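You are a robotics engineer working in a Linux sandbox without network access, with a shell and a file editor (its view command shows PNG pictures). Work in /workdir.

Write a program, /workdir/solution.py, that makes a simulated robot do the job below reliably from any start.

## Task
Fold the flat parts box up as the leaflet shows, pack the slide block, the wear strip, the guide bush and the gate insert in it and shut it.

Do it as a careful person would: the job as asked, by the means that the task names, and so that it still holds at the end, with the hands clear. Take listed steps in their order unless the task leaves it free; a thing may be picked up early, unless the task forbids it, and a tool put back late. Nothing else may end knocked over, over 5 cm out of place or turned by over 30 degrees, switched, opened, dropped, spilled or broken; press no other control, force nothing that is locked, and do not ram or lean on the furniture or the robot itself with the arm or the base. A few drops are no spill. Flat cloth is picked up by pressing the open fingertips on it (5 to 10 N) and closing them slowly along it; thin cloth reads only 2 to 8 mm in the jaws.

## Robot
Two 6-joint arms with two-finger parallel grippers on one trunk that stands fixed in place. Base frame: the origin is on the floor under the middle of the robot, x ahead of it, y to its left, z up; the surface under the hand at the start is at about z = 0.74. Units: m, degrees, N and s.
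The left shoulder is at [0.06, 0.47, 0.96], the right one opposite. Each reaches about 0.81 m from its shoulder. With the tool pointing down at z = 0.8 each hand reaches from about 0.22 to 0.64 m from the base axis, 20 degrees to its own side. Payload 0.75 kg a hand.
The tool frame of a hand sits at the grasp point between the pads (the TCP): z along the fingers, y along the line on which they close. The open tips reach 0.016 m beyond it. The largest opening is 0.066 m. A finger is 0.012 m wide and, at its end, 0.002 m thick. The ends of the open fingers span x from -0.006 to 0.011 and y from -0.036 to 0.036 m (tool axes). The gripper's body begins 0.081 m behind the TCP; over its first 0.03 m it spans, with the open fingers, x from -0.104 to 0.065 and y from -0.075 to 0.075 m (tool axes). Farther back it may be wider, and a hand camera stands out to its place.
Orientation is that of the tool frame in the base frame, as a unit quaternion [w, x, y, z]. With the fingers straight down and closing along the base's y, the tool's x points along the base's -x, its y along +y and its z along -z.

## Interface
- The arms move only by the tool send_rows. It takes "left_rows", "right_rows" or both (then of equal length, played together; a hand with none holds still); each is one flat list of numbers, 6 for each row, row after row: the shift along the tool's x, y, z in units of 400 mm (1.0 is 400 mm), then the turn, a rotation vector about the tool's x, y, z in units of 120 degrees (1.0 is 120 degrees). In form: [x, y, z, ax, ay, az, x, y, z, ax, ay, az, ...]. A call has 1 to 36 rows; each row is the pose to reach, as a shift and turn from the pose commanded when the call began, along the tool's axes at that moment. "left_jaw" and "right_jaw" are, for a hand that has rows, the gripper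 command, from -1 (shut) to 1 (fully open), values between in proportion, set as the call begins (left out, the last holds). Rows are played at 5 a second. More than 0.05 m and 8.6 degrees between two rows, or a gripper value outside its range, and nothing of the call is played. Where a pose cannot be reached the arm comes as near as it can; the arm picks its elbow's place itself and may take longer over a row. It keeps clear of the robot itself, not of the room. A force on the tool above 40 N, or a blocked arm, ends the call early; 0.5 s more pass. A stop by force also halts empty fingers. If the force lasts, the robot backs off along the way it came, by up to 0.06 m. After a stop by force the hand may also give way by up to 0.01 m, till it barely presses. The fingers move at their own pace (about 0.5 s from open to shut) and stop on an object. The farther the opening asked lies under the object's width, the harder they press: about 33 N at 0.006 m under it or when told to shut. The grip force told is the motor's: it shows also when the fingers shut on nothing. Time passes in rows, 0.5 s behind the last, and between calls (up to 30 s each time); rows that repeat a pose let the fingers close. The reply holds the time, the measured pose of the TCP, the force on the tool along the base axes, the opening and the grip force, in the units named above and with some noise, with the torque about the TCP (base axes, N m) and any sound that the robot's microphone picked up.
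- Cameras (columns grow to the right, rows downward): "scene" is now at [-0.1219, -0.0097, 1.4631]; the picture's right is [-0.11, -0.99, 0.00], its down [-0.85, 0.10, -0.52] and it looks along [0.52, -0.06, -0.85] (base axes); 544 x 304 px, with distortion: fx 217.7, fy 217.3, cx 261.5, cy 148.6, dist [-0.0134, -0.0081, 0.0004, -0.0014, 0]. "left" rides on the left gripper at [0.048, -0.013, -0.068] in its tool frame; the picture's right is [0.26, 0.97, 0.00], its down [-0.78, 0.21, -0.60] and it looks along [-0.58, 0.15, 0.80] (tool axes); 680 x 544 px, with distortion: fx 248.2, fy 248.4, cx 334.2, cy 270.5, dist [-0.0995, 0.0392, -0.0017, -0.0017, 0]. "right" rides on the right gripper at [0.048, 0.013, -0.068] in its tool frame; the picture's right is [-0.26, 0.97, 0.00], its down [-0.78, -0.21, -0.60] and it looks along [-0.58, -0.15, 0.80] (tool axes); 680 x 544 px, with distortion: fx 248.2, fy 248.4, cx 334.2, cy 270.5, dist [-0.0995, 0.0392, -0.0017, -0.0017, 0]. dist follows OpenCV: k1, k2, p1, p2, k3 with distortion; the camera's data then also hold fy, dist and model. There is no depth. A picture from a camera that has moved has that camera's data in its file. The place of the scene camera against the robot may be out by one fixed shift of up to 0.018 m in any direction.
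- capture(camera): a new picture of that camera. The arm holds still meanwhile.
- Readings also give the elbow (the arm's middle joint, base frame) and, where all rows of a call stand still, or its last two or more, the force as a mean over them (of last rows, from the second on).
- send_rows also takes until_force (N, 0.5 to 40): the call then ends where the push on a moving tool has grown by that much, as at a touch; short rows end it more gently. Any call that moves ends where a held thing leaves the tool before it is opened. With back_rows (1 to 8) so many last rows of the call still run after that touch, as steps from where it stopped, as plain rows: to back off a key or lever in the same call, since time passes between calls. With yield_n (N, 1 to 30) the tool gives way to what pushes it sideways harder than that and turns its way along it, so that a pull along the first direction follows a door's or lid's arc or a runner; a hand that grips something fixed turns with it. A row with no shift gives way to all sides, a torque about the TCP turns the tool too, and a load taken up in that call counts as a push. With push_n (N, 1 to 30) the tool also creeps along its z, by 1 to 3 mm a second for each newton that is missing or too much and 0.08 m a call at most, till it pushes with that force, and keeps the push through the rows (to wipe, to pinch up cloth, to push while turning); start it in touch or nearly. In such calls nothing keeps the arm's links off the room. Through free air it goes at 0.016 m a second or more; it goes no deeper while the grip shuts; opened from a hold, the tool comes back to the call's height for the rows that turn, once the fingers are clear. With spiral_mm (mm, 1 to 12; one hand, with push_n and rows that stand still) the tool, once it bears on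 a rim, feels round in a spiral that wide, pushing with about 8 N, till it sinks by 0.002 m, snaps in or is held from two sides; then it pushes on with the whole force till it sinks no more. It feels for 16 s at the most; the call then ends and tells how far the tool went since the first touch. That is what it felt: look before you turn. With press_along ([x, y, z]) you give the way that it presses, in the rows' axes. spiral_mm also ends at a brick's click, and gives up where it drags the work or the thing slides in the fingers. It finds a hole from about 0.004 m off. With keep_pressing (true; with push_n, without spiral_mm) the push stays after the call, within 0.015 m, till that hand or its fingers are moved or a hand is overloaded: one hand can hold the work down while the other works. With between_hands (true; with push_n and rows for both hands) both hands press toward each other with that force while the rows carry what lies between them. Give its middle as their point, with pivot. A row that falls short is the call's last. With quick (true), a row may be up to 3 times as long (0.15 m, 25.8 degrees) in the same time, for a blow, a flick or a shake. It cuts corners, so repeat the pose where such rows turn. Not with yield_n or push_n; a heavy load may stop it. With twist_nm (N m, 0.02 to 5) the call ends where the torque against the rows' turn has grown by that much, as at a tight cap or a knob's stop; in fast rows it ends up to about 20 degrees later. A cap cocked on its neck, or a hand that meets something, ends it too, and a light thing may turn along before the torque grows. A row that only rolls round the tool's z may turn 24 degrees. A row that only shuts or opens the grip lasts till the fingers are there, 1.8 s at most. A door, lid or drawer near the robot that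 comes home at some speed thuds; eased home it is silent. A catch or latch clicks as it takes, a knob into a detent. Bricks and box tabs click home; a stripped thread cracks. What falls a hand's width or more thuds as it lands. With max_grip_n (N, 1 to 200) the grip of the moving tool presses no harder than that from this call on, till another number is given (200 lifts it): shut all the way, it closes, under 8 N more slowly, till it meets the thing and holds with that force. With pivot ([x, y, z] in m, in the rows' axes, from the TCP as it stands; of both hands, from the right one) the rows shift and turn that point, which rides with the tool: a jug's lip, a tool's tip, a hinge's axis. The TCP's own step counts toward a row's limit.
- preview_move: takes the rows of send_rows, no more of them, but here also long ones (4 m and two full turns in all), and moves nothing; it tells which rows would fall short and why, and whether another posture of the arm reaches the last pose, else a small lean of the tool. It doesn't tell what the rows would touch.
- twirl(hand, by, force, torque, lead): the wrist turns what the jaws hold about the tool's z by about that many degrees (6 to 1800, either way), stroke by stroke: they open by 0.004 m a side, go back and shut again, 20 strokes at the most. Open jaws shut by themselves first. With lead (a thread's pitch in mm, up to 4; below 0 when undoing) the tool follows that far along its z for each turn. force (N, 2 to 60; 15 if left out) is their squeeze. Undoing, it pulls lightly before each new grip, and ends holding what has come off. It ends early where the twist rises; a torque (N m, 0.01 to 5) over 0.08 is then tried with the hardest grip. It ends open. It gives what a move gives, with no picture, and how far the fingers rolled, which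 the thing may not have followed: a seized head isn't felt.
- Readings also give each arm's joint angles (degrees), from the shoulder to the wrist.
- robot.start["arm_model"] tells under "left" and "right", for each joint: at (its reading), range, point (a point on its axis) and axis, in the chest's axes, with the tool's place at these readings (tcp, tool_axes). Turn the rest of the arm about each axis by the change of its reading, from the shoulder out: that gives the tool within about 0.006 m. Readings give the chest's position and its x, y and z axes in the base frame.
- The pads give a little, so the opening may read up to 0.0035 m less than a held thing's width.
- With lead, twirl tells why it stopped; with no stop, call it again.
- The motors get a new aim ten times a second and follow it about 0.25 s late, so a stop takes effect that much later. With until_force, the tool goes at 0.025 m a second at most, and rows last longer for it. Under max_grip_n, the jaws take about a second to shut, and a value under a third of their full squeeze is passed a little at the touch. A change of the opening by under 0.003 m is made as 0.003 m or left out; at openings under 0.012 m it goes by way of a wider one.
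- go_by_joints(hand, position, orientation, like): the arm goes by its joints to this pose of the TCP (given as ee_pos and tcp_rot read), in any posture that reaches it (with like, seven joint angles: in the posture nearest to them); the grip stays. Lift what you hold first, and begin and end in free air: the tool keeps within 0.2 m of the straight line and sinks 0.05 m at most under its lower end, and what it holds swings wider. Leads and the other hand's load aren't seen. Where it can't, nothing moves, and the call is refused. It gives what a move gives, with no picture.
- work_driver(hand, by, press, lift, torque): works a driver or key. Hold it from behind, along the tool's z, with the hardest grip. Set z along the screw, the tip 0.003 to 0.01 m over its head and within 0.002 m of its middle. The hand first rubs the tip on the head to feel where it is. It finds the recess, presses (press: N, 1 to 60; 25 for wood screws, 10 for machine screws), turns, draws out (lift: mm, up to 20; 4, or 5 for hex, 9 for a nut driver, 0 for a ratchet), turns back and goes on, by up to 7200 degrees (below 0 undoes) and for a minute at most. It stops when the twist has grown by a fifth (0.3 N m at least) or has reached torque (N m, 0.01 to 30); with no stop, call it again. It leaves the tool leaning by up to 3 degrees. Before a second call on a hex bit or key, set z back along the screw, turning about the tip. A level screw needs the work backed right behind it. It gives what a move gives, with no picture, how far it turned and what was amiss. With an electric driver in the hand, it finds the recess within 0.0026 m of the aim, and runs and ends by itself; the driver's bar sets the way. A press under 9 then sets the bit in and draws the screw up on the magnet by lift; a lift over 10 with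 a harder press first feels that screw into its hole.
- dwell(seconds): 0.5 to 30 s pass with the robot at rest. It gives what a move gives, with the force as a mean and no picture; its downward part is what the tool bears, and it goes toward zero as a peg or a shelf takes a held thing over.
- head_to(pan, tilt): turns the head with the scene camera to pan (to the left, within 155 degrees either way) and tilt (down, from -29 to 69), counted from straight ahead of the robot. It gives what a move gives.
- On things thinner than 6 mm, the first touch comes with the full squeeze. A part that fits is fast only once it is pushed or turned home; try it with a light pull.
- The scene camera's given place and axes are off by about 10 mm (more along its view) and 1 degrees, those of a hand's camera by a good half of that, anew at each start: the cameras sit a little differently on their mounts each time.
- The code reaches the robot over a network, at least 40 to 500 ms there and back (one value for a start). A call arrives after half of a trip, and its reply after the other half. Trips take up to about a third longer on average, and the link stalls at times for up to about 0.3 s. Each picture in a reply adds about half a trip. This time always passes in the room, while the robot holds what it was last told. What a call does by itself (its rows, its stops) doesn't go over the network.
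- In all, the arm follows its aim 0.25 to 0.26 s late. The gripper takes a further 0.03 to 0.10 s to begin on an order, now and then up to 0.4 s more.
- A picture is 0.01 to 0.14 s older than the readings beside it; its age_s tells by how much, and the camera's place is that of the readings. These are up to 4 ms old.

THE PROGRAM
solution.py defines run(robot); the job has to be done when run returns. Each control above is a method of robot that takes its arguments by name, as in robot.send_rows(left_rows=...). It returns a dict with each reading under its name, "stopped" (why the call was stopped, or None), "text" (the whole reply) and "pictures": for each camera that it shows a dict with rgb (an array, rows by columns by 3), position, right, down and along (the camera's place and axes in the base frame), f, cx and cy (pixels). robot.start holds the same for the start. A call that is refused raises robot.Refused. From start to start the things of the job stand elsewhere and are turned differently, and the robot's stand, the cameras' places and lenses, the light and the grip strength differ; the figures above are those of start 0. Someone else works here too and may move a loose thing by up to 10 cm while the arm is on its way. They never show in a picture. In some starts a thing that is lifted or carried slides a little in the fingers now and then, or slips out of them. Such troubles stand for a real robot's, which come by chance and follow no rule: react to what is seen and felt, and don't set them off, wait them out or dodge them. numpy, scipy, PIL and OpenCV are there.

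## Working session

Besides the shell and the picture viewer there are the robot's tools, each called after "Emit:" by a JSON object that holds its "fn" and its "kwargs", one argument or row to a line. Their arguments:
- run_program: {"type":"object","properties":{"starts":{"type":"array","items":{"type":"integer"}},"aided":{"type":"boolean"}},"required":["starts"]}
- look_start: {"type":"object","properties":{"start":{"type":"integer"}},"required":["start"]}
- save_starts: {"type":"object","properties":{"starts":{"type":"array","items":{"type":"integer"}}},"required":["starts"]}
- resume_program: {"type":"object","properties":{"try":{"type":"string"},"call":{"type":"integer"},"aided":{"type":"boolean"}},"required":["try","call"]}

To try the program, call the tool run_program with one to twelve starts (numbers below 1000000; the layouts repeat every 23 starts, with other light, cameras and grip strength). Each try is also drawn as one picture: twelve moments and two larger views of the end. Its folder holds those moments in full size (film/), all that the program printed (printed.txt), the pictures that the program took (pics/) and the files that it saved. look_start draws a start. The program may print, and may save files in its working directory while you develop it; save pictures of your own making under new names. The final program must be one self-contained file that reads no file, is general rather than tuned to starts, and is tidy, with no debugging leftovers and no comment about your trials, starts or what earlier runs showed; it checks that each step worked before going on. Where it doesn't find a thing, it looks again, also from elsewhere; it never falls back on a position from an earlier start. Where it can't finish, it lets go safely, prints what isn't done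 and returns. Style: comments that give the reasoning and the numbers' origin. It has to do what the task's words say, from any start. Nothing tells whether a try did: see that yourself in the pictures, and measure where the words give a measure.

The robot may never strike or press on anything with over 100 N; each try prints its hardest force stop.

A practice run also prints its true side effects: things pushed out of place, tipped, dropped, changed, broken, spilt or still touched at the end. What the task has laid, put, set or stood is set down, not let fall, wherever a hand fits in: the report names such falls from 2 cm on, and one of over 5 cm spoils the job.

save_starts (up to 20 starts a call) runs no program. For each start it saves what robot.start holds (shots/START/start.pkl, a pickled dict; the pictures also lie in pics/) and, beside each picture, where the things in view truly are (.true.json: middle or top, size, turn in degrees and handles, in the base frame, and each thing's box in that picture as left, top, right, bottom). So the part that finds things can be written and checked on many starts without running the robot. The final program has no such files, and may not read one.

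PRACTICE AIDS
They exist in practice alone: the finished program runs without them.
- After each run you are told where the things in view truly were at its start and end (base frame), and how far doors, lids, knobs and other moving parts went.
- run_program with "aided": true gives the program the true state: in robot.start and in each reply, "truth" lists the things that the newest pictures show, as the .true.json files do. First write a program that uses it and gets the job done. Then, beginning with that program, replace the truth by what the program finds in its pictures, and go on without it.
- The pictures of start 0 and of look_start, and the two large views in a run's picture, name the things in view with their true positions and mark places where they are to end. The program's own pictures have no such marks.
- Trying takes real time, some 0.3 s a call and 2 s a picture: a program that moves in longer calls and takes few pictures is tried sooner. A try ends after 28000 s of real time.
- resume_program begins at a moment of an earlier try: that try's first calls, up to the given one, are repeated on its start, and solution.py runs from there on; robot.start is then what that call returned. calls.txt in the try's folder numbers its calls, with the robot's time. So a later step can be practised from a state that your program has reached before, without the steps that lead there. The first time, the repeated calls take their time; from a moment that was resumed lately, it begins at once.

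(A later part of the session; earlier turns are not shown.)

```bash
cd /workdir; cat src/d_arm.py src/e_see.py
```

```text
# ---------------------------------------------------------------- the arms
# Link sizes and joint ranges follow from robot.start["arm_model"].
UPPER_ARM, ELBOW_SET, FOREARM, HAND = 0.3059, 11.31 * DEG, 0.300, 0.1997
RANGES = np.radians([[-175, 175], [-104, 70], [2, 178], [-175, 175], [-105, 126], [-175, 175]])
# Friction leaves each joint this far short of its aim, and gravity pulls it this far beyond it
# for each metre that the hand stands out from it (aim against reading, over free moves).
DEAD_BAND = np.radians([0.1, 0.75, 0.35, 0.17, 0.25, 0.17])
SAG = np.radians([0, 2.5, 1.7, 1.0, 1.0, 0])
# The servos' stiffness (N m a radian), from the readings while pressing on the table.
STIFFNESS = np.array([43, 265, 227, 10.4, 37, 10.4])
OPEN = 66 * MM
LONGEST_ROW = (45 * MM, 8 * DEG)
# Middle of a fingertip's end in tool axes, the jaws shut; the end is 10 mm wide.
TIP = np.array([3.2, 0, 16]) * MM


def finger(side, opening=OPEN):
    """End of the inner face of the finger on the tool's +y (1) or -y (-1) side."""
    return TIP + Y * side * opening / 2


def placed(point, R, at=TIP):
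    """Tool pose with axes R that brings the tool point `at` to a point."""
    return pose(R, point - R @ at)


class Push:
    """A tool pose in which the tool point `at` also presses with a force (N, base axes)."""

    def __init__(self, T, force=(0, 0, 0), at=TIP):
        self.T, self.force, self.at = T, np.asarray(force, float), at


def between(A, B, share):
    return pose(A[:3, :3] @ turn(share * rotvec_of(A[:3, :3].T @ B[:3, :3])), A[:3, 3] + share * (B[:3, 3] - A[:3, 3]))


def apart(A, B):
    return np.linalg.norm(A[:3, 3] - B[:3, 3]), np.linalg.norm(rotvec_of(A[:3, :3].T @ B[:3, :3]))


def line(A, B, step=10 * MM):
    """Poses from just after A to B, a step (or 0.6 degrees for each of its mm) apart."""
    shift, angle = apart(A, B)
    n = int(max(shift / step, angle / min(7 * DEG, step * 10)) + 0.999) or 1
    return [between(A, B, k / n) for k in range(1, n + 1)]


class Arm:
    """One arm: its kinematics, what calibration found, and what it was last told."""

    def __init__(self, name):
        self.name = name
        self.side = 1 if name == "left" else -1
        self.shoulder = np.array([0.06, 0.47 * self.side, 0.96])
        g = self.side
        view = np.column_stack([[0.256 * g, 0.9667, 0], [-0.7757, 0.2055 * g, -0.5968], [-0.577, 0.1526 * g, 0.8024]])
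        self.mount = pose(Rotation.from_matrix(view).as_matrix(), [0.0475, -0.0127 * g, -0.0673])
        self.zero_errors = np.zeros(6)   # true joint angles less their readings
        self.mount_error = np.zeros(6)
        self.lead = np.zeros(6)          # how far the aim is set ahead, against friction
        self.trim = np.zeros(6)
        self.told = self.goal = self.aim = self.aim_joints = self.joints = self.read_pose = self.force = self.width = None

    def forward(self, q):
        g = -self.side
        R = turn(Z * g * q[0])
        elbow = self.shoulder + R @ turn(Y * (q[1] + ELBOW_SET)) @ Z * UPPER_ARM
        R = R @ turn(Y * (q[1] + q[2]))
        wrist = elbow + R[:, 2] * FOREARM
        R = R @ turn(Z * g * q[3]) @ turn(Y * q[4]) @ turn(Z * g * q[5])
        return pose(R, wrist + R[:, 2] * HAND)

    def jacobian(self, q, at):
        """Shift of a tool point (rows 0 to 2) and turn of the tool (3 to 5) for each joint."""
        T = self.forward(q)
        moved = [self.forward(q + 1e-4 * e) for e in np.eye(6)]
        return np.column_stack([np.r_[carry(M, at) - carry(T, at), rotvec_of(M[:3, :3] @ T[:3, :3].T)] for M in moved]) / 1e-4

    def solve(self, T):
        """True joint angles for a tool pose, elbow up and wrist bent down; None if out of reach."""
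        g = -self.side
        w = T[:3, 3] - T[:3, 2] * HAND - self.shoulder
        d = np.linalg.norm(w)
        if not 0.1 < d < UPPER_ARM + FOREARM - 0.2 * MM:
            return None
        heading, pitch = np.arctan2(w[1], w[0]), np.arctan2(np.hypot(w[0], w[1]), w[2])
        q2 = pitch - np.arccos((UPPER_ARM ** 2 + d * d - FOREARM ** 2) / (2 * UPPER_ARM * d)) - ELBOW_SET
        q3 = pitch + np.arccos((FOREARM ** 2 + d * d - UPPER_ARM ** 2) / (2 * FOREARM * d)) - q2
        M = (turn(Z * heading) @ turn(Y * (q2 + q3))).T @ T[:3, :3]
        return np.array([g * heading, q2, q3, g * np.arctan2(M[1, 2], M[0, 2]), np.arccos(np.clip(M[2, 2], -1, 1)),
                         g * np.arctan2(M[2, 1], -M[2, 0])])

    def ease(self, T):
        """How far (radians) a pose keeps from the joints' stops and from the stretched elbow and wrist."""
        q = self.solve(T)
        if q is None:
            return -1.0
        q = q - self.zero_errors
        return min((q - RANGES[:, 0]).min(), (RANGES[:, 1] - q).min(), q[2] - 22 * DEG, q[4] - 8 * DEG)

    def read(self, reply):
        w, x, y, z = reply[self.name + "_tcp_rot"]
        self.read_pose = pose(Rotation.from_quat([x, y, z, w]).as_matrix(), reply[self.name + "_ee_pos"])
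        self.joints = np.radians(np.delete(reply[self.name + "_joint angles"], 2))
        self.force = np.array(reply.get(self.name + "_mean force", reply[self.name + "_force"]))
        self.width = reply[self.name + "_width"]

    def corrected(self, joints, read_pose, zero_errors):
        return self.forward(joints + zero_errors) @ inverse(self.forward(joints)) @ read_pose

    @property
    def tool(self):
        """Where the tool truly is."""
        return self.corrected(self.joints, self.read_pose, self.zero_errors)

    @property
    def camera(self):
        return self.tool @ self.mount @ nudge(self.mount_error)

    def order_for(self, goal):
        """The pose to ask for so that the tool, coming from its last aim, truly gets to a pose or Push."""
        self.goal = goal if isinstance(goal, Push) else Push(goal)
        T = self.goal.T
        q = self.solve(T)
        if q is None:
            raise GiveUp(f"the {self.name} hand cannot reach {np.round(T[:3, 3], 3)}")
        if self.aim_joints is not None:
            self.lead = np.clip(self.lead + 4 * (q - self.aim_joints), -DEAD_BAND, DEAD_BAND)
        self.aim, self.aim_joints = T, q
        levers = -self.jacobian(q, -0.09 * Z)[2]
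        strain = self.goal.force @ self.jacobian(q, self.goal.at)[:3] / STIFFNESS
        # Pressing down takes the arm's weight off its joints, and with it part of their friction.
        lead = self.lead * np.clip(1 + self.goal.force[2] / 40, 0.5, 1)
        return self.forward(q - self.zero_errors - SAG * levers + strain + lead + self.trim)

    def correct(self, at):
        """Shift the joints' aims by what the readings still lack; a degree counts as a millimetre."""
        tool = self.tool
        weights = np.r_[[1 / MM] * 3, [1 / DEG] * 3]
        J = self.jacobian(self.aim_joints, at) * weights[:, None]
        miss = np.r_[carry(self.aim, at) - carry(tool, at), rotvec_of(self.aim[:3, :3] @ tool[:3, :3].T)] * weights
        lack = np.linalg.solve(J.T @ J + np.eye(6) / DEG ** 2, J.T @ miss)
        off = np.abs(lack) * np.linalg.norm(J, axis=0) > 0.4
        pulling = self.lead * np.sign(lack) > 0.5 * DEAD_BAND
        self.trim = np.clip(self.trim + lack * (off & pulling), -1.5 * DEG, 1.5 * DEG)
        self.lead = np.where(off & ~pulling, DEAD_BAND * np.sign(lack), self.lead)


class Hands:
    """Sends the moves of both arms and keeps their readings."""

    def __init__(self, robot):
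        self.robot = robot
        self.left, self.right = self.arms = Arm("left"), Arm("right")
        self.take(robot.start)
        for arm in self.arms:
            self.restart(arm)

    def take(self, reply):
        self.reply = reply
        for arm in self.arms:
            arm.read(reply)

    def restart(self, arm):
        """After a stop the robot counts rows from where the hand stands."""
        arm.told, arm.aim, arm.aim_joints = arm.read_pose, arm.tool, arm.joints + arm.zero_errors
        arm.goal, arm.lead, arm.trim = Push(arm.aim), np.zeros(6), np.zeros(6)

    def go(self, arm, T):
        """Travel through free air, by the joints."""
        arm.trim = np.zeros(6)
        order = arm.order_for(T)
        x, y, z, w = Rotation.from_matrix(order[:3, :3]).as_quat()
        self.take(self.robot.go_by_joints(hand=arm.name, position=order[:3, 3].tolist(), orientation=[w, x, y, z],
                                          like=np.insert(np.degrees(arm.aim_joints), 2, 0).tolist()))
        arm.told = order
        if self.reply["stopped"]:
            self.restart(arm)
            raise GiveUp(f"the {arm.name} arm was stopped on its way: {self.reply['stopped']}")

    def play(self, paths, jaws=None, **options):
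        """Play tool poses (one list for each arm that moves) at five a second; False if stopped."""
        orders = [{arm: arm.told for arm in paths}]
        for k in range(max(len(path) for path in paths.values())):
            last, new = orders[-1], {arm: arm.order_for(path[min(k, len(path) - 1)]) for arm, path in paths.items()}
            n = 1 + int(max(max(np.divide(apart(last[arm], new[arm]), LONGEST_ROW)) for arm in paths))
            orders += [{arm: between(last[arm], new[arm], (i + 1) / n) for arm in paths} for i in range(n)]
        for first in range(1, len(orders), 36):
            call = dict(options)
            for arm in paths:
                steps = [inverse(arm.told) @ order[arm] for order in orders[first:first + 36]]
                arm.told = arm.told @ steps[-1]
                call[arm.name + "_rows"] = [float(r) for T in steps for r in (*T[:3, 3] / 0.4, *rotvec_of(T[:3, :3]) / (120 * DEG))]
                if jaws and arm in jaws and first == 1:
                    call[arm.name + "_jaw"] = float(np.clip(2 * jaws[arm] / OPEN - 1, -1, 1))
            self.take(self.robot.send_rows(**call))
            if self.reply["stopped"] or "out of reach" in self.reply["text"]:
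                log('   STOP', news(self.reply))  #DBG
                for arm in paths:
                    self.restart(arm)
                return False
        return True

    def move(self, arm, *poses, step=10 * MM, jaw=None, **options):
        """Straight lines through the poses."""
        path = [arm.aim]
        for T in poses:
            path += line(path[-1], T, step)
        return self.play({arm: path[1:]}, None if jaw is None else {arm: jaw}, **options)

    def set_jaws(self, arm, opening, **options):
        self.play({arm: [arm.goal]}, {arm: opening}, **options)

    def lag(self, arm, at=TIP):
        """From where a tool point is to where it was sent."""
        return carry(arm.aim, at) - carry(arm.tool, at)

    def settle(self, arm, at=TIP, within=1.2 * MM):
        """In free air: work off what friction has left of the last move."""
        for _ in range(4):
            if np.linalg.norm(self.lag(arm, at)) < within:
                break
            arm.correct(at)
            self.play({arm: [arm.aim]})

    def look(self, arm):
        view = View(self.robot.capture(camera=arm.name)["pictures"][arm.name])
        view.camera = arm.camera
        return view
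# ---------------------------------------------------------------- finding and following the box
GRID = 4 * MM
MAP_X, MAP_Y = np.arange(0.0, 0.95, GRID), np.arange(-0.8, 0.5, GRID)


def top_view(view, image, height=TABLE):
    """An image of a view laid onto a level plane (rows along x, columns along y), and where it is valid."""
    gx, gy = np.meshgrid(MAP_X, MAP_Y, indexing="ij")
    pixels = view.project(np.stack([gx, gy, 0 * gx + height], -1))
    u = pixels.astype(np.float32)
    return cv2.remap(image, u[..., 0], u[..., 1], cv2.INTER_LINEAR), view.shows(pixels)


def paleness(view):
    """Top view of how much less yellow than the table's wood each place is: 0 wood, 1 card."""
    rgb, valid = top_view(view, view.rgb.astype(np.float32))
    tint = np.log((rgb[..., 2] + 5) / (rgb[..., 0] + 5))
    middle = valid & (np.abs(MAP_X - 0.48) < 0.2)[:, None] & (np.abs(MAP_Y + 0.2) < 0.35)
    wood, card = np.percentile(tint[middle], [20, 85])
    return (tint - wood) / (card - wood), rgb, valid


def stamp(outlines, yaw, size):
    """Outlines (mm) turned by yaw, filled on a square of map cells with the origin in its middle."""
    image = np.zeros((size, size), np.uint8)
    for outline in outlines:
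        cells = np.array(outline) * MM @ turn(Z * yaw)[:2, :2].T / GRID + size // 2
        cv2.fillPoly(image, [np.round(cells[:, ::-1] * 16).astype(np.int32)], 1, shift=4)
    return image


def best_stamp(evidence, outlines, yaws, size):
    """Place (x, y, yaw) where outlines hold most positive evidence and a 20 mm band round them least."""
    best = (-np.inf,)
    for yaw in yaws:
        inside = stamp(outlines, yaw, size)
        template = 2.0 * inside - cv2.dilate(inside, np.ones((11, 11), np.uint8))
        template[cv2.erode(inside, np.ones((11, 11), np.uint8)) > 0] = 0.3
        fit = cv2.filter2D(evidence.astype(np.float32), -1, template.astype(np.float32), borderType=cv2.BORDER_CONSTANT)
        i, j = np.unravel_index(fit.argmax(), fit.shape)
        best = max(best, (fit[i, j] / np.abs(template).sum(), MAP_X[i], MAP_Y[j], yaw))
    return best


def find_blank(view):
    """The flat blank in a scene picture, or None."""
    pale, rgb, valid = paleness(view)
    bright = rgb[..., 2] > 0.62 * np.percentile(rgb[..., 2][valid], 97)
    evidence = np.where(bright, np.clip(4 * (pale - 0.5), -1, 1), -1) * valid
    outlines = [piece for name in PANELS for piece in PANELS[name][3]]
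    match, x, y, yaw = best_stamp(evidence, outlines, np.radians(np.arange(-180, 180, 3)), 171)
    return Box(x, y, yaw) if match > 0.4 else None


def align_camera(view, box, slack):
    """Correct a view's camera so that the box's borders fit; returns how many do, and the covariance.

    A coarse search over shifts of up to `slack` on the table comes first, as the blank has many
    parallel edges that a local fit could confuse."""
    outline = Outline(view, box)
    if len(outline.local) < 40:
        return 0, None

    def contrast(shift):
        return border_score(view, outline, view.project(carry(box.changed(shift=shift).frame, outline.local)), 4)

    shifts = np.arange(-slack, slack + MM, 5 * MM)
    turns = np.arange(-slack, slack + MM, 15 * MM) * 3.5
    shift = max(((dx, dy, da) for dx in shifts for dy in shifts for da in turns), key=contrast)
    view.camera = box.frame @ inverse(box.changed(shift=shift).frame) @ view.camera
    poses = box.panel_poses()
    for reach in (16, 10, 6, 4, 3, 2):
        outline = Outline(view, box)
        outline.snap(reach)
        x = np.zeros(6)
        for _ in range(3):
            weights = 1 / np.hypot(1, outline.misfit(poses, view.camera @ nudge(x)) * 3 / reach)
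            x, covariance = least_squares(
                lambda x: np.r_[outline.misfit(poses, view.camera @ nudge(x)) * weights, x[:3] / 0.01, x[3:] / 0.05], x, 1)
        view.camera = view.camera @ nudge(x)
    return np.mean(outline.found & (np.abs(outline.offset) < 1)), covariance


def finger_edges():
    """Points on the three straight borders that each open fingertip shows its hand's camera."""
    edges = []
    for s in (1, -1):
        near, far = finger(s) + 4.9 * MM * X, finger(s) - 5 * MM * X
        inner, outer = np.array([-0.34, 0.09 * s, -1]) * MM, np.array([0.23, 0.37 * s, -1]) * MM
        back = near + 1.6 * MM * s * Y
        edges += [(near - 2 * MM * X, far + 2 * MM * X), (far + 3 * inner, far + 38 * inner), (back + 2 * outer, back + 20 * outer)]
    return np.array([np.linspace(a, b, 12) for a, b in edges]) + 0.3 * MM * Z


class FingerPicture:
    """The black fingers against the brightest background that any of a hand's pictures had."""

    def __init__(self, arm, views):
        self.arm, self.view, self.points = arm, views[0], finger_edges()
        self.image = cv2.GaussianBlur(np.max([v.rgb.mean(2) for v in views], 0), (0, 0), 0.7)
        shifts = np.stack(np.meshgrid(*[np.arange(-n, n + 1, 2) * MM for n in (12, 12, 30)]), -1).reshape(-1, 3)
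        self.mount_error = np.r_[max(shifts, key=self.contrast), 0, 0, 0]
        for reach in (6, 3):
            pixels, self.normals = self.borders(self.mount_error)
            steps = np.arange(-reach, reach + 0.1, 0.25)
            level = self.view.sample(self.image, pixels[:, :, None] + steps[:, None] * self.normals[:, :, None])
            self.targets = pixels + steps[2:-2][np.abs(level[..., 4:] - level[..., :-4]).argmax(-1)][..., None] * self.normals
            self.trust = 1
            for _ in range(2):
                self.mount_error, _ = least_squares(lambda x: np.r_[self.misfit(x), x / MOUNT_SPREAD], self.mount_error, 2)
                self.trust = 1 / np.hypot(1, self.misfit(self.mount_error) / self.trust)

    def borders(self, mount_error):
        pixels = self.view.project(self.points, self.arm.mount @ nudge(mount_error))
        along = pixels[:, -1:] - pixels[:, :1]
        return pixels, along[..., ::-1] * [1, -1] / np.linalg.norm(along, axis=-1, keepdims=True)

    def contrast(self, shift):
        pixels, normals = self.borders(np.r_[shift, 0, 0, 0])
        return np.abs(self.view.sample(self.image, pixels + 4 * normals) - self.view.sample(self.image, pixels - 4 * normals)).sum()

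    def misfit(self, mount_error):
        return np.sum((self.borders(mount_error)[0] - self.targets) * self.normals, -1).ravel() * self.trust


# How far the joints' zeros and a camera's seat may be out: the robot's description gives 2 to 6
# degrees at the hand, and about 6 mm (more along the view) and 0.6 degrees at the mount.
ZERO_SPREAD = np.radians([1.2, 1.2, 1.2, 3, 3, 3])
MOUNT_SPREAD = np.r_[4 * MM, 4 * MM, 10 * MM, [0.7 * DEG] * 3]


class Sighting:
    """A hand camera's pose as the flat blank showed it, beside the readings of that moment."""

    def __init__(self, arm, view, box, covariance):
        self.arm, self.joints, self.read_pose = arm, arm.joints, arm.read_pose
        self.camera_in_box = inverse(box.frame) @ view.camera
        spread = 4 * covariance + np.diag([0.4 * MM] * 3 + [0.12 * DEG] * 3) ** 2
        self.weights = np.linalg.inv(np.linalg.cholesky(spread))

    def misfit(self, box, errors):
        tool = self.arm.corrected(self.joints, self.read_pose, errors[:6])
        miss = inverse(box.frame @ self.camera_in_box) @ tool @ self.arm.mount @ nudge(errors[6:])
        return self.weights @ np.r_[miss[:3, 3], rotvec_of(miss[:3, :3])]


def adjust(arms, box, sightings, fingers):
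    """Fit the joints' zeros, the cameras' seats and the blank's place to all sightings at once."""
    spread = np.r_[0.05, 0.05, 0.2, np.tile(np.r_[ZERO_SPREAD, MOUNT_SPREAD], len(arms))]

    def misfits(x):
        errors, moved = dict(zip(arms, x[3:].reshape(-1, 12))), box.changed(shift=x[:3])
        return [s.misfit(moved, errors[s.arm]) for s in sightings] + [f.misfit(errors[f.arm][6:]) for f in fingers]

    x = np.concatenate([np.zeros(3)] + [np.r_[arm.zero_errors, arm.mount_error] for arm in arms])
    trust = np.ones(len(sightings) + len(fingers))
    for _ in range(3):
        x, _ = least_squares(lambda x: np.concatenate([x / spread] + [m * w for m, w in zip(misfits(x), trust)]), x, 1)
        trust = [1 / np.hypot(1, np.sqrt(np.mean(m ** 2)) / 2) for m in misfits(x)]
    for arm, errors in zip(arms, x[3:].reshape(-1, 12)):
        arm.zero_errors, arm.mount_error = errors[:6], errors[6:]
    return box.changed(shift=x[:3])
```

```bash
cd /workdir; cat src/f_survey.py src/g_follow.py src/h_fold.py
```

```text
# ---------------------------------------------------------------- looking round and calibrating
DOWN = axes(-Z, Y)
PARK = {"left": placed([0.30, 0.33, 1.03], DOWN), "right": placed([0.31, -0.42, 1.03], DOWN)}
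# The robot's own deck overhangs the table out to x = 0.16; the leaflet stands from x = 0.64 on.
DECK_EDGE, LEAFLET = 0.16, 0.64


def leaning(tilt, toward, y):
    """Tool axes with the hand leaning from upright toward a level direction."""
    return axes(-Z * np.cos(tilt) - unit(toward) * np.sin(tilt), y)


def heading(angle):
    return np.array([np.cos(angle), np.sin(angle), 0])


def body_corners(T):
    """Corners of the gripper's body and of the wrist behind it (from the robot's description)."""
    return carry(T, [(x, y, z) for x in (-0.104, 0.065) for y in (-0.075, 0.075) for z in (-0.081, -0.111)]
                 + [(x, y, -HAND) for x in (-0.04, 0.04) for y in (-0.04, 0.04)])


def viewpoints(arm, target, count):
    """Tool poses whose camera sees the target, chosen to differ as much as they can in every joint."""
    choice = []
    for tilt, distance in ((0, 0.3), (25, 0.24), (45, 0.24), (55, 0.3)):
        for azimuth in np.radians(np.arange(0, 360, 30 if tilt else 360)):
            for roll in np.radians(np.arange(0, 360, 30)):
                R = leaning(tilt * DEG, heading(azimuth), heading(roll))
                # The fingers hide the lower half of the picture; the upper half's middle lies 20 degrees off the tool's z.
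                T = placed(target - R @ turn(-Y * 20 * DEG) @ Z * distance, R, arm.mount[:3, 3])
                corners = np.vstack([body_corners(T), carry(T, TIP)])
                if (arm.ease(T) > 10 * DEG and corners[:, 2].min() > TABLE + 0.085
                        and DECK_EDGE + 0.03 < corners[:, 0].min() and corners[:, 0].max() < LEAFLET):
                    q = arm.solve(T)
                    if abs(q[3]) < 65 * DEG and abs(q[5]) < 140 * DEG:
                        choice.append((q * [3, 3, 2, 1, 1.5, 0.5], T))
    if len(choice) < count:
        raise GiveUp(f"the {arm.name} hand finds no place to look at the box from")
    chosen = [max(choice, key=lambda c: c[1][2, 3] - c[1][2, 2])]
    while len(chosen) < count:
        chosen.append(max(choice, key=lambda c: min(np.linalg.norm(c[0] - d[0]) for d in chosen)))
    route = [chosen.pop(0)]
    while chosen:
        route.append(chosen.pop(int(np.argmin([np.abs(c[0] - route[-1][0]).max() for c in chosen]))))
    return [T for _, T in route]


def calibrate(hands, box):
    """Use the flat blank as a target to find where hands and cameras truly are; returns the blank's place."""
    sightings, fingers = [], []
    for arm in (hands.right, hands.left):
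        target = carry(box.frame, [0, 0.02, 0])
        home = (arm.shoulder - target) * [1, 1, 0]
        target += unit(home) * max(np.linalg.norm(home) - 0.64, 0)
        views, used = [], 0
        for T in viewpoints(arm, target, 9):
            hands.go(arm, T)
            hands.set_jaws(arm, OPEN)
            views.append(hands.look(arm))
            fit, covariance = align_camera(views[-1], box, (75, 45, 30, 15)[min(used, 3)] * MM)
            log(arm.name, 'fit %.2f' % fit, (views[-1].camera[:3, 3] - arm.camera[:3, 3]) / MM, arm.joints / DEG)  #DBG
            if fit > 0.75:
                used += 1
                sightings.append(Sighting(arm, views[-1], box, covariance))
                box = adjust(hands.arms, box, sightings, fingers)
        if used < 5:
            raise GiveUp(f"the {arm.name} hand's camera does not make out the flat box")
        fingers.append(FingerPicture(arm, views))
        box = adjust(hands.arms, box, sightings, fingers)
        log(arm.name, 'zero', arm.zero_errors / DEG, 'mount', arm.mount_error[:3] / MM, arm.mount_error[3:] / DEG, 'finger px %.2f' % np.abs(fingers[-1].misfit(arm.mount_error)).mean(), 'box %.1f %.1f %.2f' % (box.x / MM, box.y / MM, box.yaw / DEG))  #DBG
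        hands.go(arm, PARK[arm.name])
    return box
def refine(views, box, free, reaches=(8, 5, 3, 2), panels=PANELS, unsure=()):
    """Fit the box's place and the named creases to the white borders in the views."""
    spread = np.r_[10 * MM, 10 * MM, 4 * DEG, [(8 if n in unsure else 2) * DEG for n in free],
                   np.tile([0.7 * MM] * 3 + [0.25 * DEG] * 3, len(views))]
    x = np.zeros(len(spread))

    def unpack(x):
        folds = {name: box.folds[name] + change for name, change in zip(free, x[3:])}
        return box.changed(folds, x[:3]), [c @ nudge(n) for c, n in zip(cameras, x[3 + len(free):].reshape(-1, 6))]

    def misfits(x):
        moved, nudged = unpack(x)
        poses = moved.panel_poses()
        return np.concatenate([o.misfit(poses, c) for o, c in zip(outlines, nudged)])

    cameras = [view.camera for view in views]
    for reach in reaches:
        moved, nudged = unpack(x)
        outlines = [Outline(view, moved, camera, panels) for view, camera in zip(views, nudged)]
        for outline in outlines:
            outline.snap(reach)
        for _ in range(2):
            # Neighbouring border points share their errors, so each counts as a 2 px measurement.
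            weights = 0.5 / np.hypot(1, misfits(x) * 3 / reach)
            x, covariance = least_squares(lambda x: np.r_[misfits(x) * weights, x / spread], x, 1)
    moved, _ = unpack(x)
    good = np.concatenate([o.found for o in outlines]) & (np.abs(misfits(x)) < 1.2)
    moved.fit = good.mean() if len(good) > 30 else 0.0
    moved.doubt = dict(zip(free, np.sqrt(np.diag(covariance))[3:]))
    moved.outlines = outlines  #DBG
    return moved


def family(name):
    """A panel and all that hangs on it."""
    return [name] + [n for child in CREASES if PANELS[child][0] == name for n in family(child)]


def border_score(view, outline, pixels, width):
    """Sum of the steps in brightness across supposed borders."""
    level = view.log_blue[width]
    step = view.sample(level, pixels - width * outline.normals) - view.sample(level, pixels + width * outline.normals)
    return np.sum(np.clip(step, -0.4, 0.4) * view.shows(pixels))


def follow(views, box, unsure=None, slack=20 * MM):
    """Find the box again near where it was; `unsure` gives ranges for creases that may have changed much.

    The wall top is too narrow to be searched for alone; it is taken to fold as far as the inner wall."""
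    unsure = unsure or {}
    known = [n for n in PANELS if not any(n in family(name) for name in unsure)]
    outlines = [Outline(view, box, panels=known) for view in views]

    def place_score(shift):
        move = box.changed(shift=shift).frame @ inverse(box.frame)
        return sum(border_score(v, o, v.project(carry(move, o.points)), 4) for v, o in zip(views, outlines))

    shifts = np.arange(-slack, slack + MM, 4 * MM)
    turns = np.arange(-slack, slack + MM, 5 * MM) * 6
    box = box.changed(shift=max(((dx, dy, da) for dx in shifts for dy in shifts for da in turns), key=place_score))
    box = refine(views, box, [], (8, 5, 3), panels=known)
    loose = []
    for name, (least, most) in unsure.items():
        names = ("top", "inner") if name == "top" else (name,)
        loose += names

        def fold_score(trial):
            outlines = [Outline(view, trial, panels=family(name)) for view in views]
            return sum(border_score(v, o, o.pixels, 2) for v, o in zip(views, outlines))

        box = max((box.changed(dict.fromkeys(names, angle)) for angle in np.arange(least, most + DEG, 2 * DEG / len(names))),
                  key=fold_score)
    return refine(views, box, [n for n in CREASES if n in loose or abs(box.folds[n]) > 3 * DEG], (4, 3, 2), unsure=loose)
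# ---------------------------------------------------------------- folding with one hand
HOVER = 0.11


def raised(T, height):
    return pose(None, Z * height) @ T


def backed(T, distance):
    return T @ pose(None, -Z * distance)


def panel_length(name):
    _, out, distance, pieces = PANELS[name]
    return (max(np.dot(corner, out[:2]) for corner in pieces[0]) - distance) * MM


class Fork:
    """One finger pins the card beside a crease while the other works on the panel beyond it.

    The blank weighs too little to stay put against a crease, so something must hold it down."""

    def __init__(self, hands, arm, box, name, along, inset):
        self.hands, self.arm, self.inset = hands, arm, inset
        parent = box.panel_poses()[PANELS[name][0]]
        point, axis = crease_line(name)
        self.out = parent[:3, :3] @ PANELS[name][1]
        self.pin = carry(parent, point + np.abs(axis) * along + Z * CARD / 2) - self.out * inset
        self.flat = -CARD / OPEN   # the tilt with one finger on the card and one on the table
        self.ease, self.side = max((min(arm.ease(self.goal(tilt, OPEN, side=side).T) for tilt in np.radians([0, 20, 44])), side)
                                   for side in (1, -1))

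    def goal(self, tilt, opening, press=0, other=0, side=None):
        """The line of the jaws rises by tilt; the pinning finger presses with `press`, the other with `other`."""
        side = side or self.side
        R = axes(self.out * np.sin(tilt) - Z * np.cos(tilt), side * (self.out * np.cos(tilt) + Z * np.sin(tilt)))
        heel = 2 * MM * (tilt > 0)   # a tilted fingertip stands on the outer edge of its 2 mm end
        at = finger(-side, opening + 2 * heel)
        centre = at + (finger(side, opening) - at) * other / max(press + other, 1)
        return Push(placed(self.pin - self.out * heel, R, at), -Z * (press + other), centre)

    def play(self, goals, opening=None, **options):
        return self.hands.play({self.arm: goals}, None if opening is None else {self.arm: opening}, **options)

    def land(self, press, opening=OPEN):
        T = self.goal(self.flat, opening).T
        self.hands.move(self.arm, raised(T, 50 * MM), step=25 * MM, jaw=opening)
        self.hands.move(self.arm, raised(T, 6 * MM), step=15 * MM)
        self.hands.settle(self.arm)
        return self.play([T, self.goal(self.flat, opening, press / 2, 2), self.goal(self.flat, opening, press, 3)])

    def prise(self, span, squeeze, press, tilts, shove):
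        """Squeeze the panel's edge toward the pin and tilt the hand: friction takes the edge along.

        The hand also shoves inward. Dragged the other way, the blank would load only the pin."""
        def goal(tilt, other=0):
            push = self.goal(tilt, span, press * (1 - 0.3 * tilt), other)
            push.force -= self.out * shove
            return push

        if not self.play([goal(self.flat, 3)] * 3, span - 18 * MM, max_grip_n=squeeze):
            return False
        tips(self, 'squeezed (span %.1f)' % (span / MM))  #DBG
        for part in tilts:
            span = self.arm.width
            done = self.play([goal(tilt) for tilt in np.radians(part)])
            tips(self, 'tilted')  #DBG
            if not done:
                return False
        return True

    def lower(self, tilt, press):
        """Let the panel go and put the free finger back on the table; the blank stays where it has slid to."""
        self.pin = self.pin - self.hands.lag(self.arm, finger(-self.side, self.arm.width)) * [1, 1, 0]
        return self.play([self.goal(t, OPEN, press) for t in np.linspace(tilt, self.flat, 7)], OPEN)

    def leave(self):
        """Open the jaws with the pinning finger kept in place, so that the panel springs back unhindered."""
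        arm = self.arm
        now = carry(arm.aim, finger(-self.side, arm.width))
        T = placed(now + Z * 2 * MM, arm.aim[:3, :3], finger(-self.side))
        self.hands.move(arm, T, step=12 * MM, jaw=OPEN, max_grip_n=200)
        self.hands.move(arm, raised(backed(T, 25 * MM), 25 * MM), raised(self.goal(0, OPEN).T, HOVER), step=20 * MM)


def pump(hands, arm, box, name, along):
    angle, length = box.folds[name], panel_length(name)
    if name == "top":
        angle, length = angle + box.folds["inner"], length + panel_length("inner")
    reach = length * np.cos(angle) + CARD / 2 * np.sin(angle)
    fork = Fork(hands, arm, box, name, along, min(OPEN - 3.5 * MM - reach, 20 * MM))
    span = fork.inset + reach
    (fork.land(18) and fork.prise(span, 10, 19, [(-1, 1, 3, 5, 7.5, 10), range(13, 38, 3)], 6) and fork.lower(37 * DEG, 10)
     and fork.prise(span - 2 * MM, 7, 15, [range(2, 43, 4)], 3))
    log('   pump stop', hands.reply['stopped'], arm.force)  #DBG
    fork.leave()


def blend(a, b, share):
    """A box part of the way from one state to another."""
    return a.changed({n: a.folds[n] + share * (b.folds[n] - a.folds[n]) for n in CREASES},
                     share * np.array([b.x - a.x, b.y - a.y, wrap(b.yaw - a.yaw)]))


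def springs_back_to(deepest):
    return 0.6 * max(deepest - 15 * DEG, 0)


class Grip:
    """A panel held by its faces. Turning it presses its parent onto the table, which gives the counter-force."""

    def __init__(self, hands, arm, name, tips, inward, states, sides=(1, -1)):
        """The fingers point along `inward` and end at `tips`, both given in the flat blank."""
        self.hands, self.arm, self.name = hands, arm, name
        self.ease = -np.inf
        for side in sides:
            seat = placed(tips, axes(inward, side * Z))
            ease = min(arm.ease(box.panel_poses()[name] @ seat) for box in states)
            if ease > self.ease:
                self.ease, self.seat = ease, seat

    def tool(self, box):
        return box.panel_poses()[self.name] @ self.seat

    def take(self, box, opening, T=None):
        self.box, T = box, self.tool(box) if T is None else T
        self.hands.move(self.arm, raised(backed(T, 35 * MM), 20 * MM), step=25 * MM, jaw=opening, max_grip_n=200)
        self.hands.move(self.arm, backed(T, 30 * MM))
        self.hands.settle(self.arm)
        self.hands.move(self.arm, T)
        self.hands.set_jaws(self.arm, 0)
        log('   grip width %.1f' % (self.arm.width / MM), self.arm.force, self.hands.lag(self.arm) / MM)  #DBG

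    def scoop(self, box, held):
        """Take a panel that stands flatter than the hand can lean: the squeeze brings it up to the state `held`."""
        angle = np.arcsin(-self.tool(held)[2, 2])
        length = panel_length(self.name)
        point, out = crease_line(self.name)[0], PANELS[self.name][1]
        along = self.seat[:3, 3] + self.seat[:3, :3] @ TIP - point
        along -= out * np.dot(along, out)
        crossing = carry(box.panel_poses()[self.name], point + along + out * (length - 11 * MM))
        T = placed(crossing, self.tool(held)[:3, :3], TIP - Z * 10 * MM)
        T = backed(T, max(TABLE + 3 * MM + 15 * MM * np.cos(angle) - carry(T, TIP)[2], 0) / np.sin(angle))
        self.take(held, 30 * MM, T)
        # The squeeze can bring the panel upright only as the hand rises.
        self.box = self.box.changed(shift=(carry(T, TIP) - carry(self.tool(self.box), TIP)) * [1, 1, 0])
        self.hands.move(self.arm, self.tool(self.box), step=4 * MM)
        log('   risen width %.1f' % (self.arm.width / MM), self.arm.force, self.hands.lag(self.arm) / MM, bstr(self.box))  #DBG

    def bring(self, box, press=0, step=10 * MM):
        n = max(len(line(self.tool(self.box), self.tool(box), step)), int(abs(box.folds[self.name] - self.box.folds[self.name]) / (6 * DEG)))
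        path = [Push(self.tool(blend(self.box, box, k / n)), -Z * press) for k in range(n + 1)]
        self.box = box
        return self.hands.play({self.arm: path})

    def bend(self, angle, press=3):
        return self.bring(self.box.changed({self.name: angle}), press)

    def release(self, opening=OPEN):
        T = self.tool(self.box)
        self.hands.play({self.arm: [T] * 2}, {self.arm: opening})
        self.hands.move(self.arm, backed(T, 40 * MM), raised(backed(T, 40 * MM), 35 * MM), step=20 * MM)


def edge_grip(hands, arm, name, along, states, sides=(1, -1)):
    point, axis = crease_line(name)
    out = PANELS[name][1]
    return Grip(hands, arm, name, point + np.abs(axis) * along + out * (panel_length(name) - 22 * MM), -out, states, sides)


def ear_grip(hands, arm, name, states):
    up = PANELS[PANELS[name][0]][1]
    return Grip(hands, arm, name, crease_line(name)[0] + PANELS[name][1] * 34 * MM + up * 126 * MM, -up, states)
```

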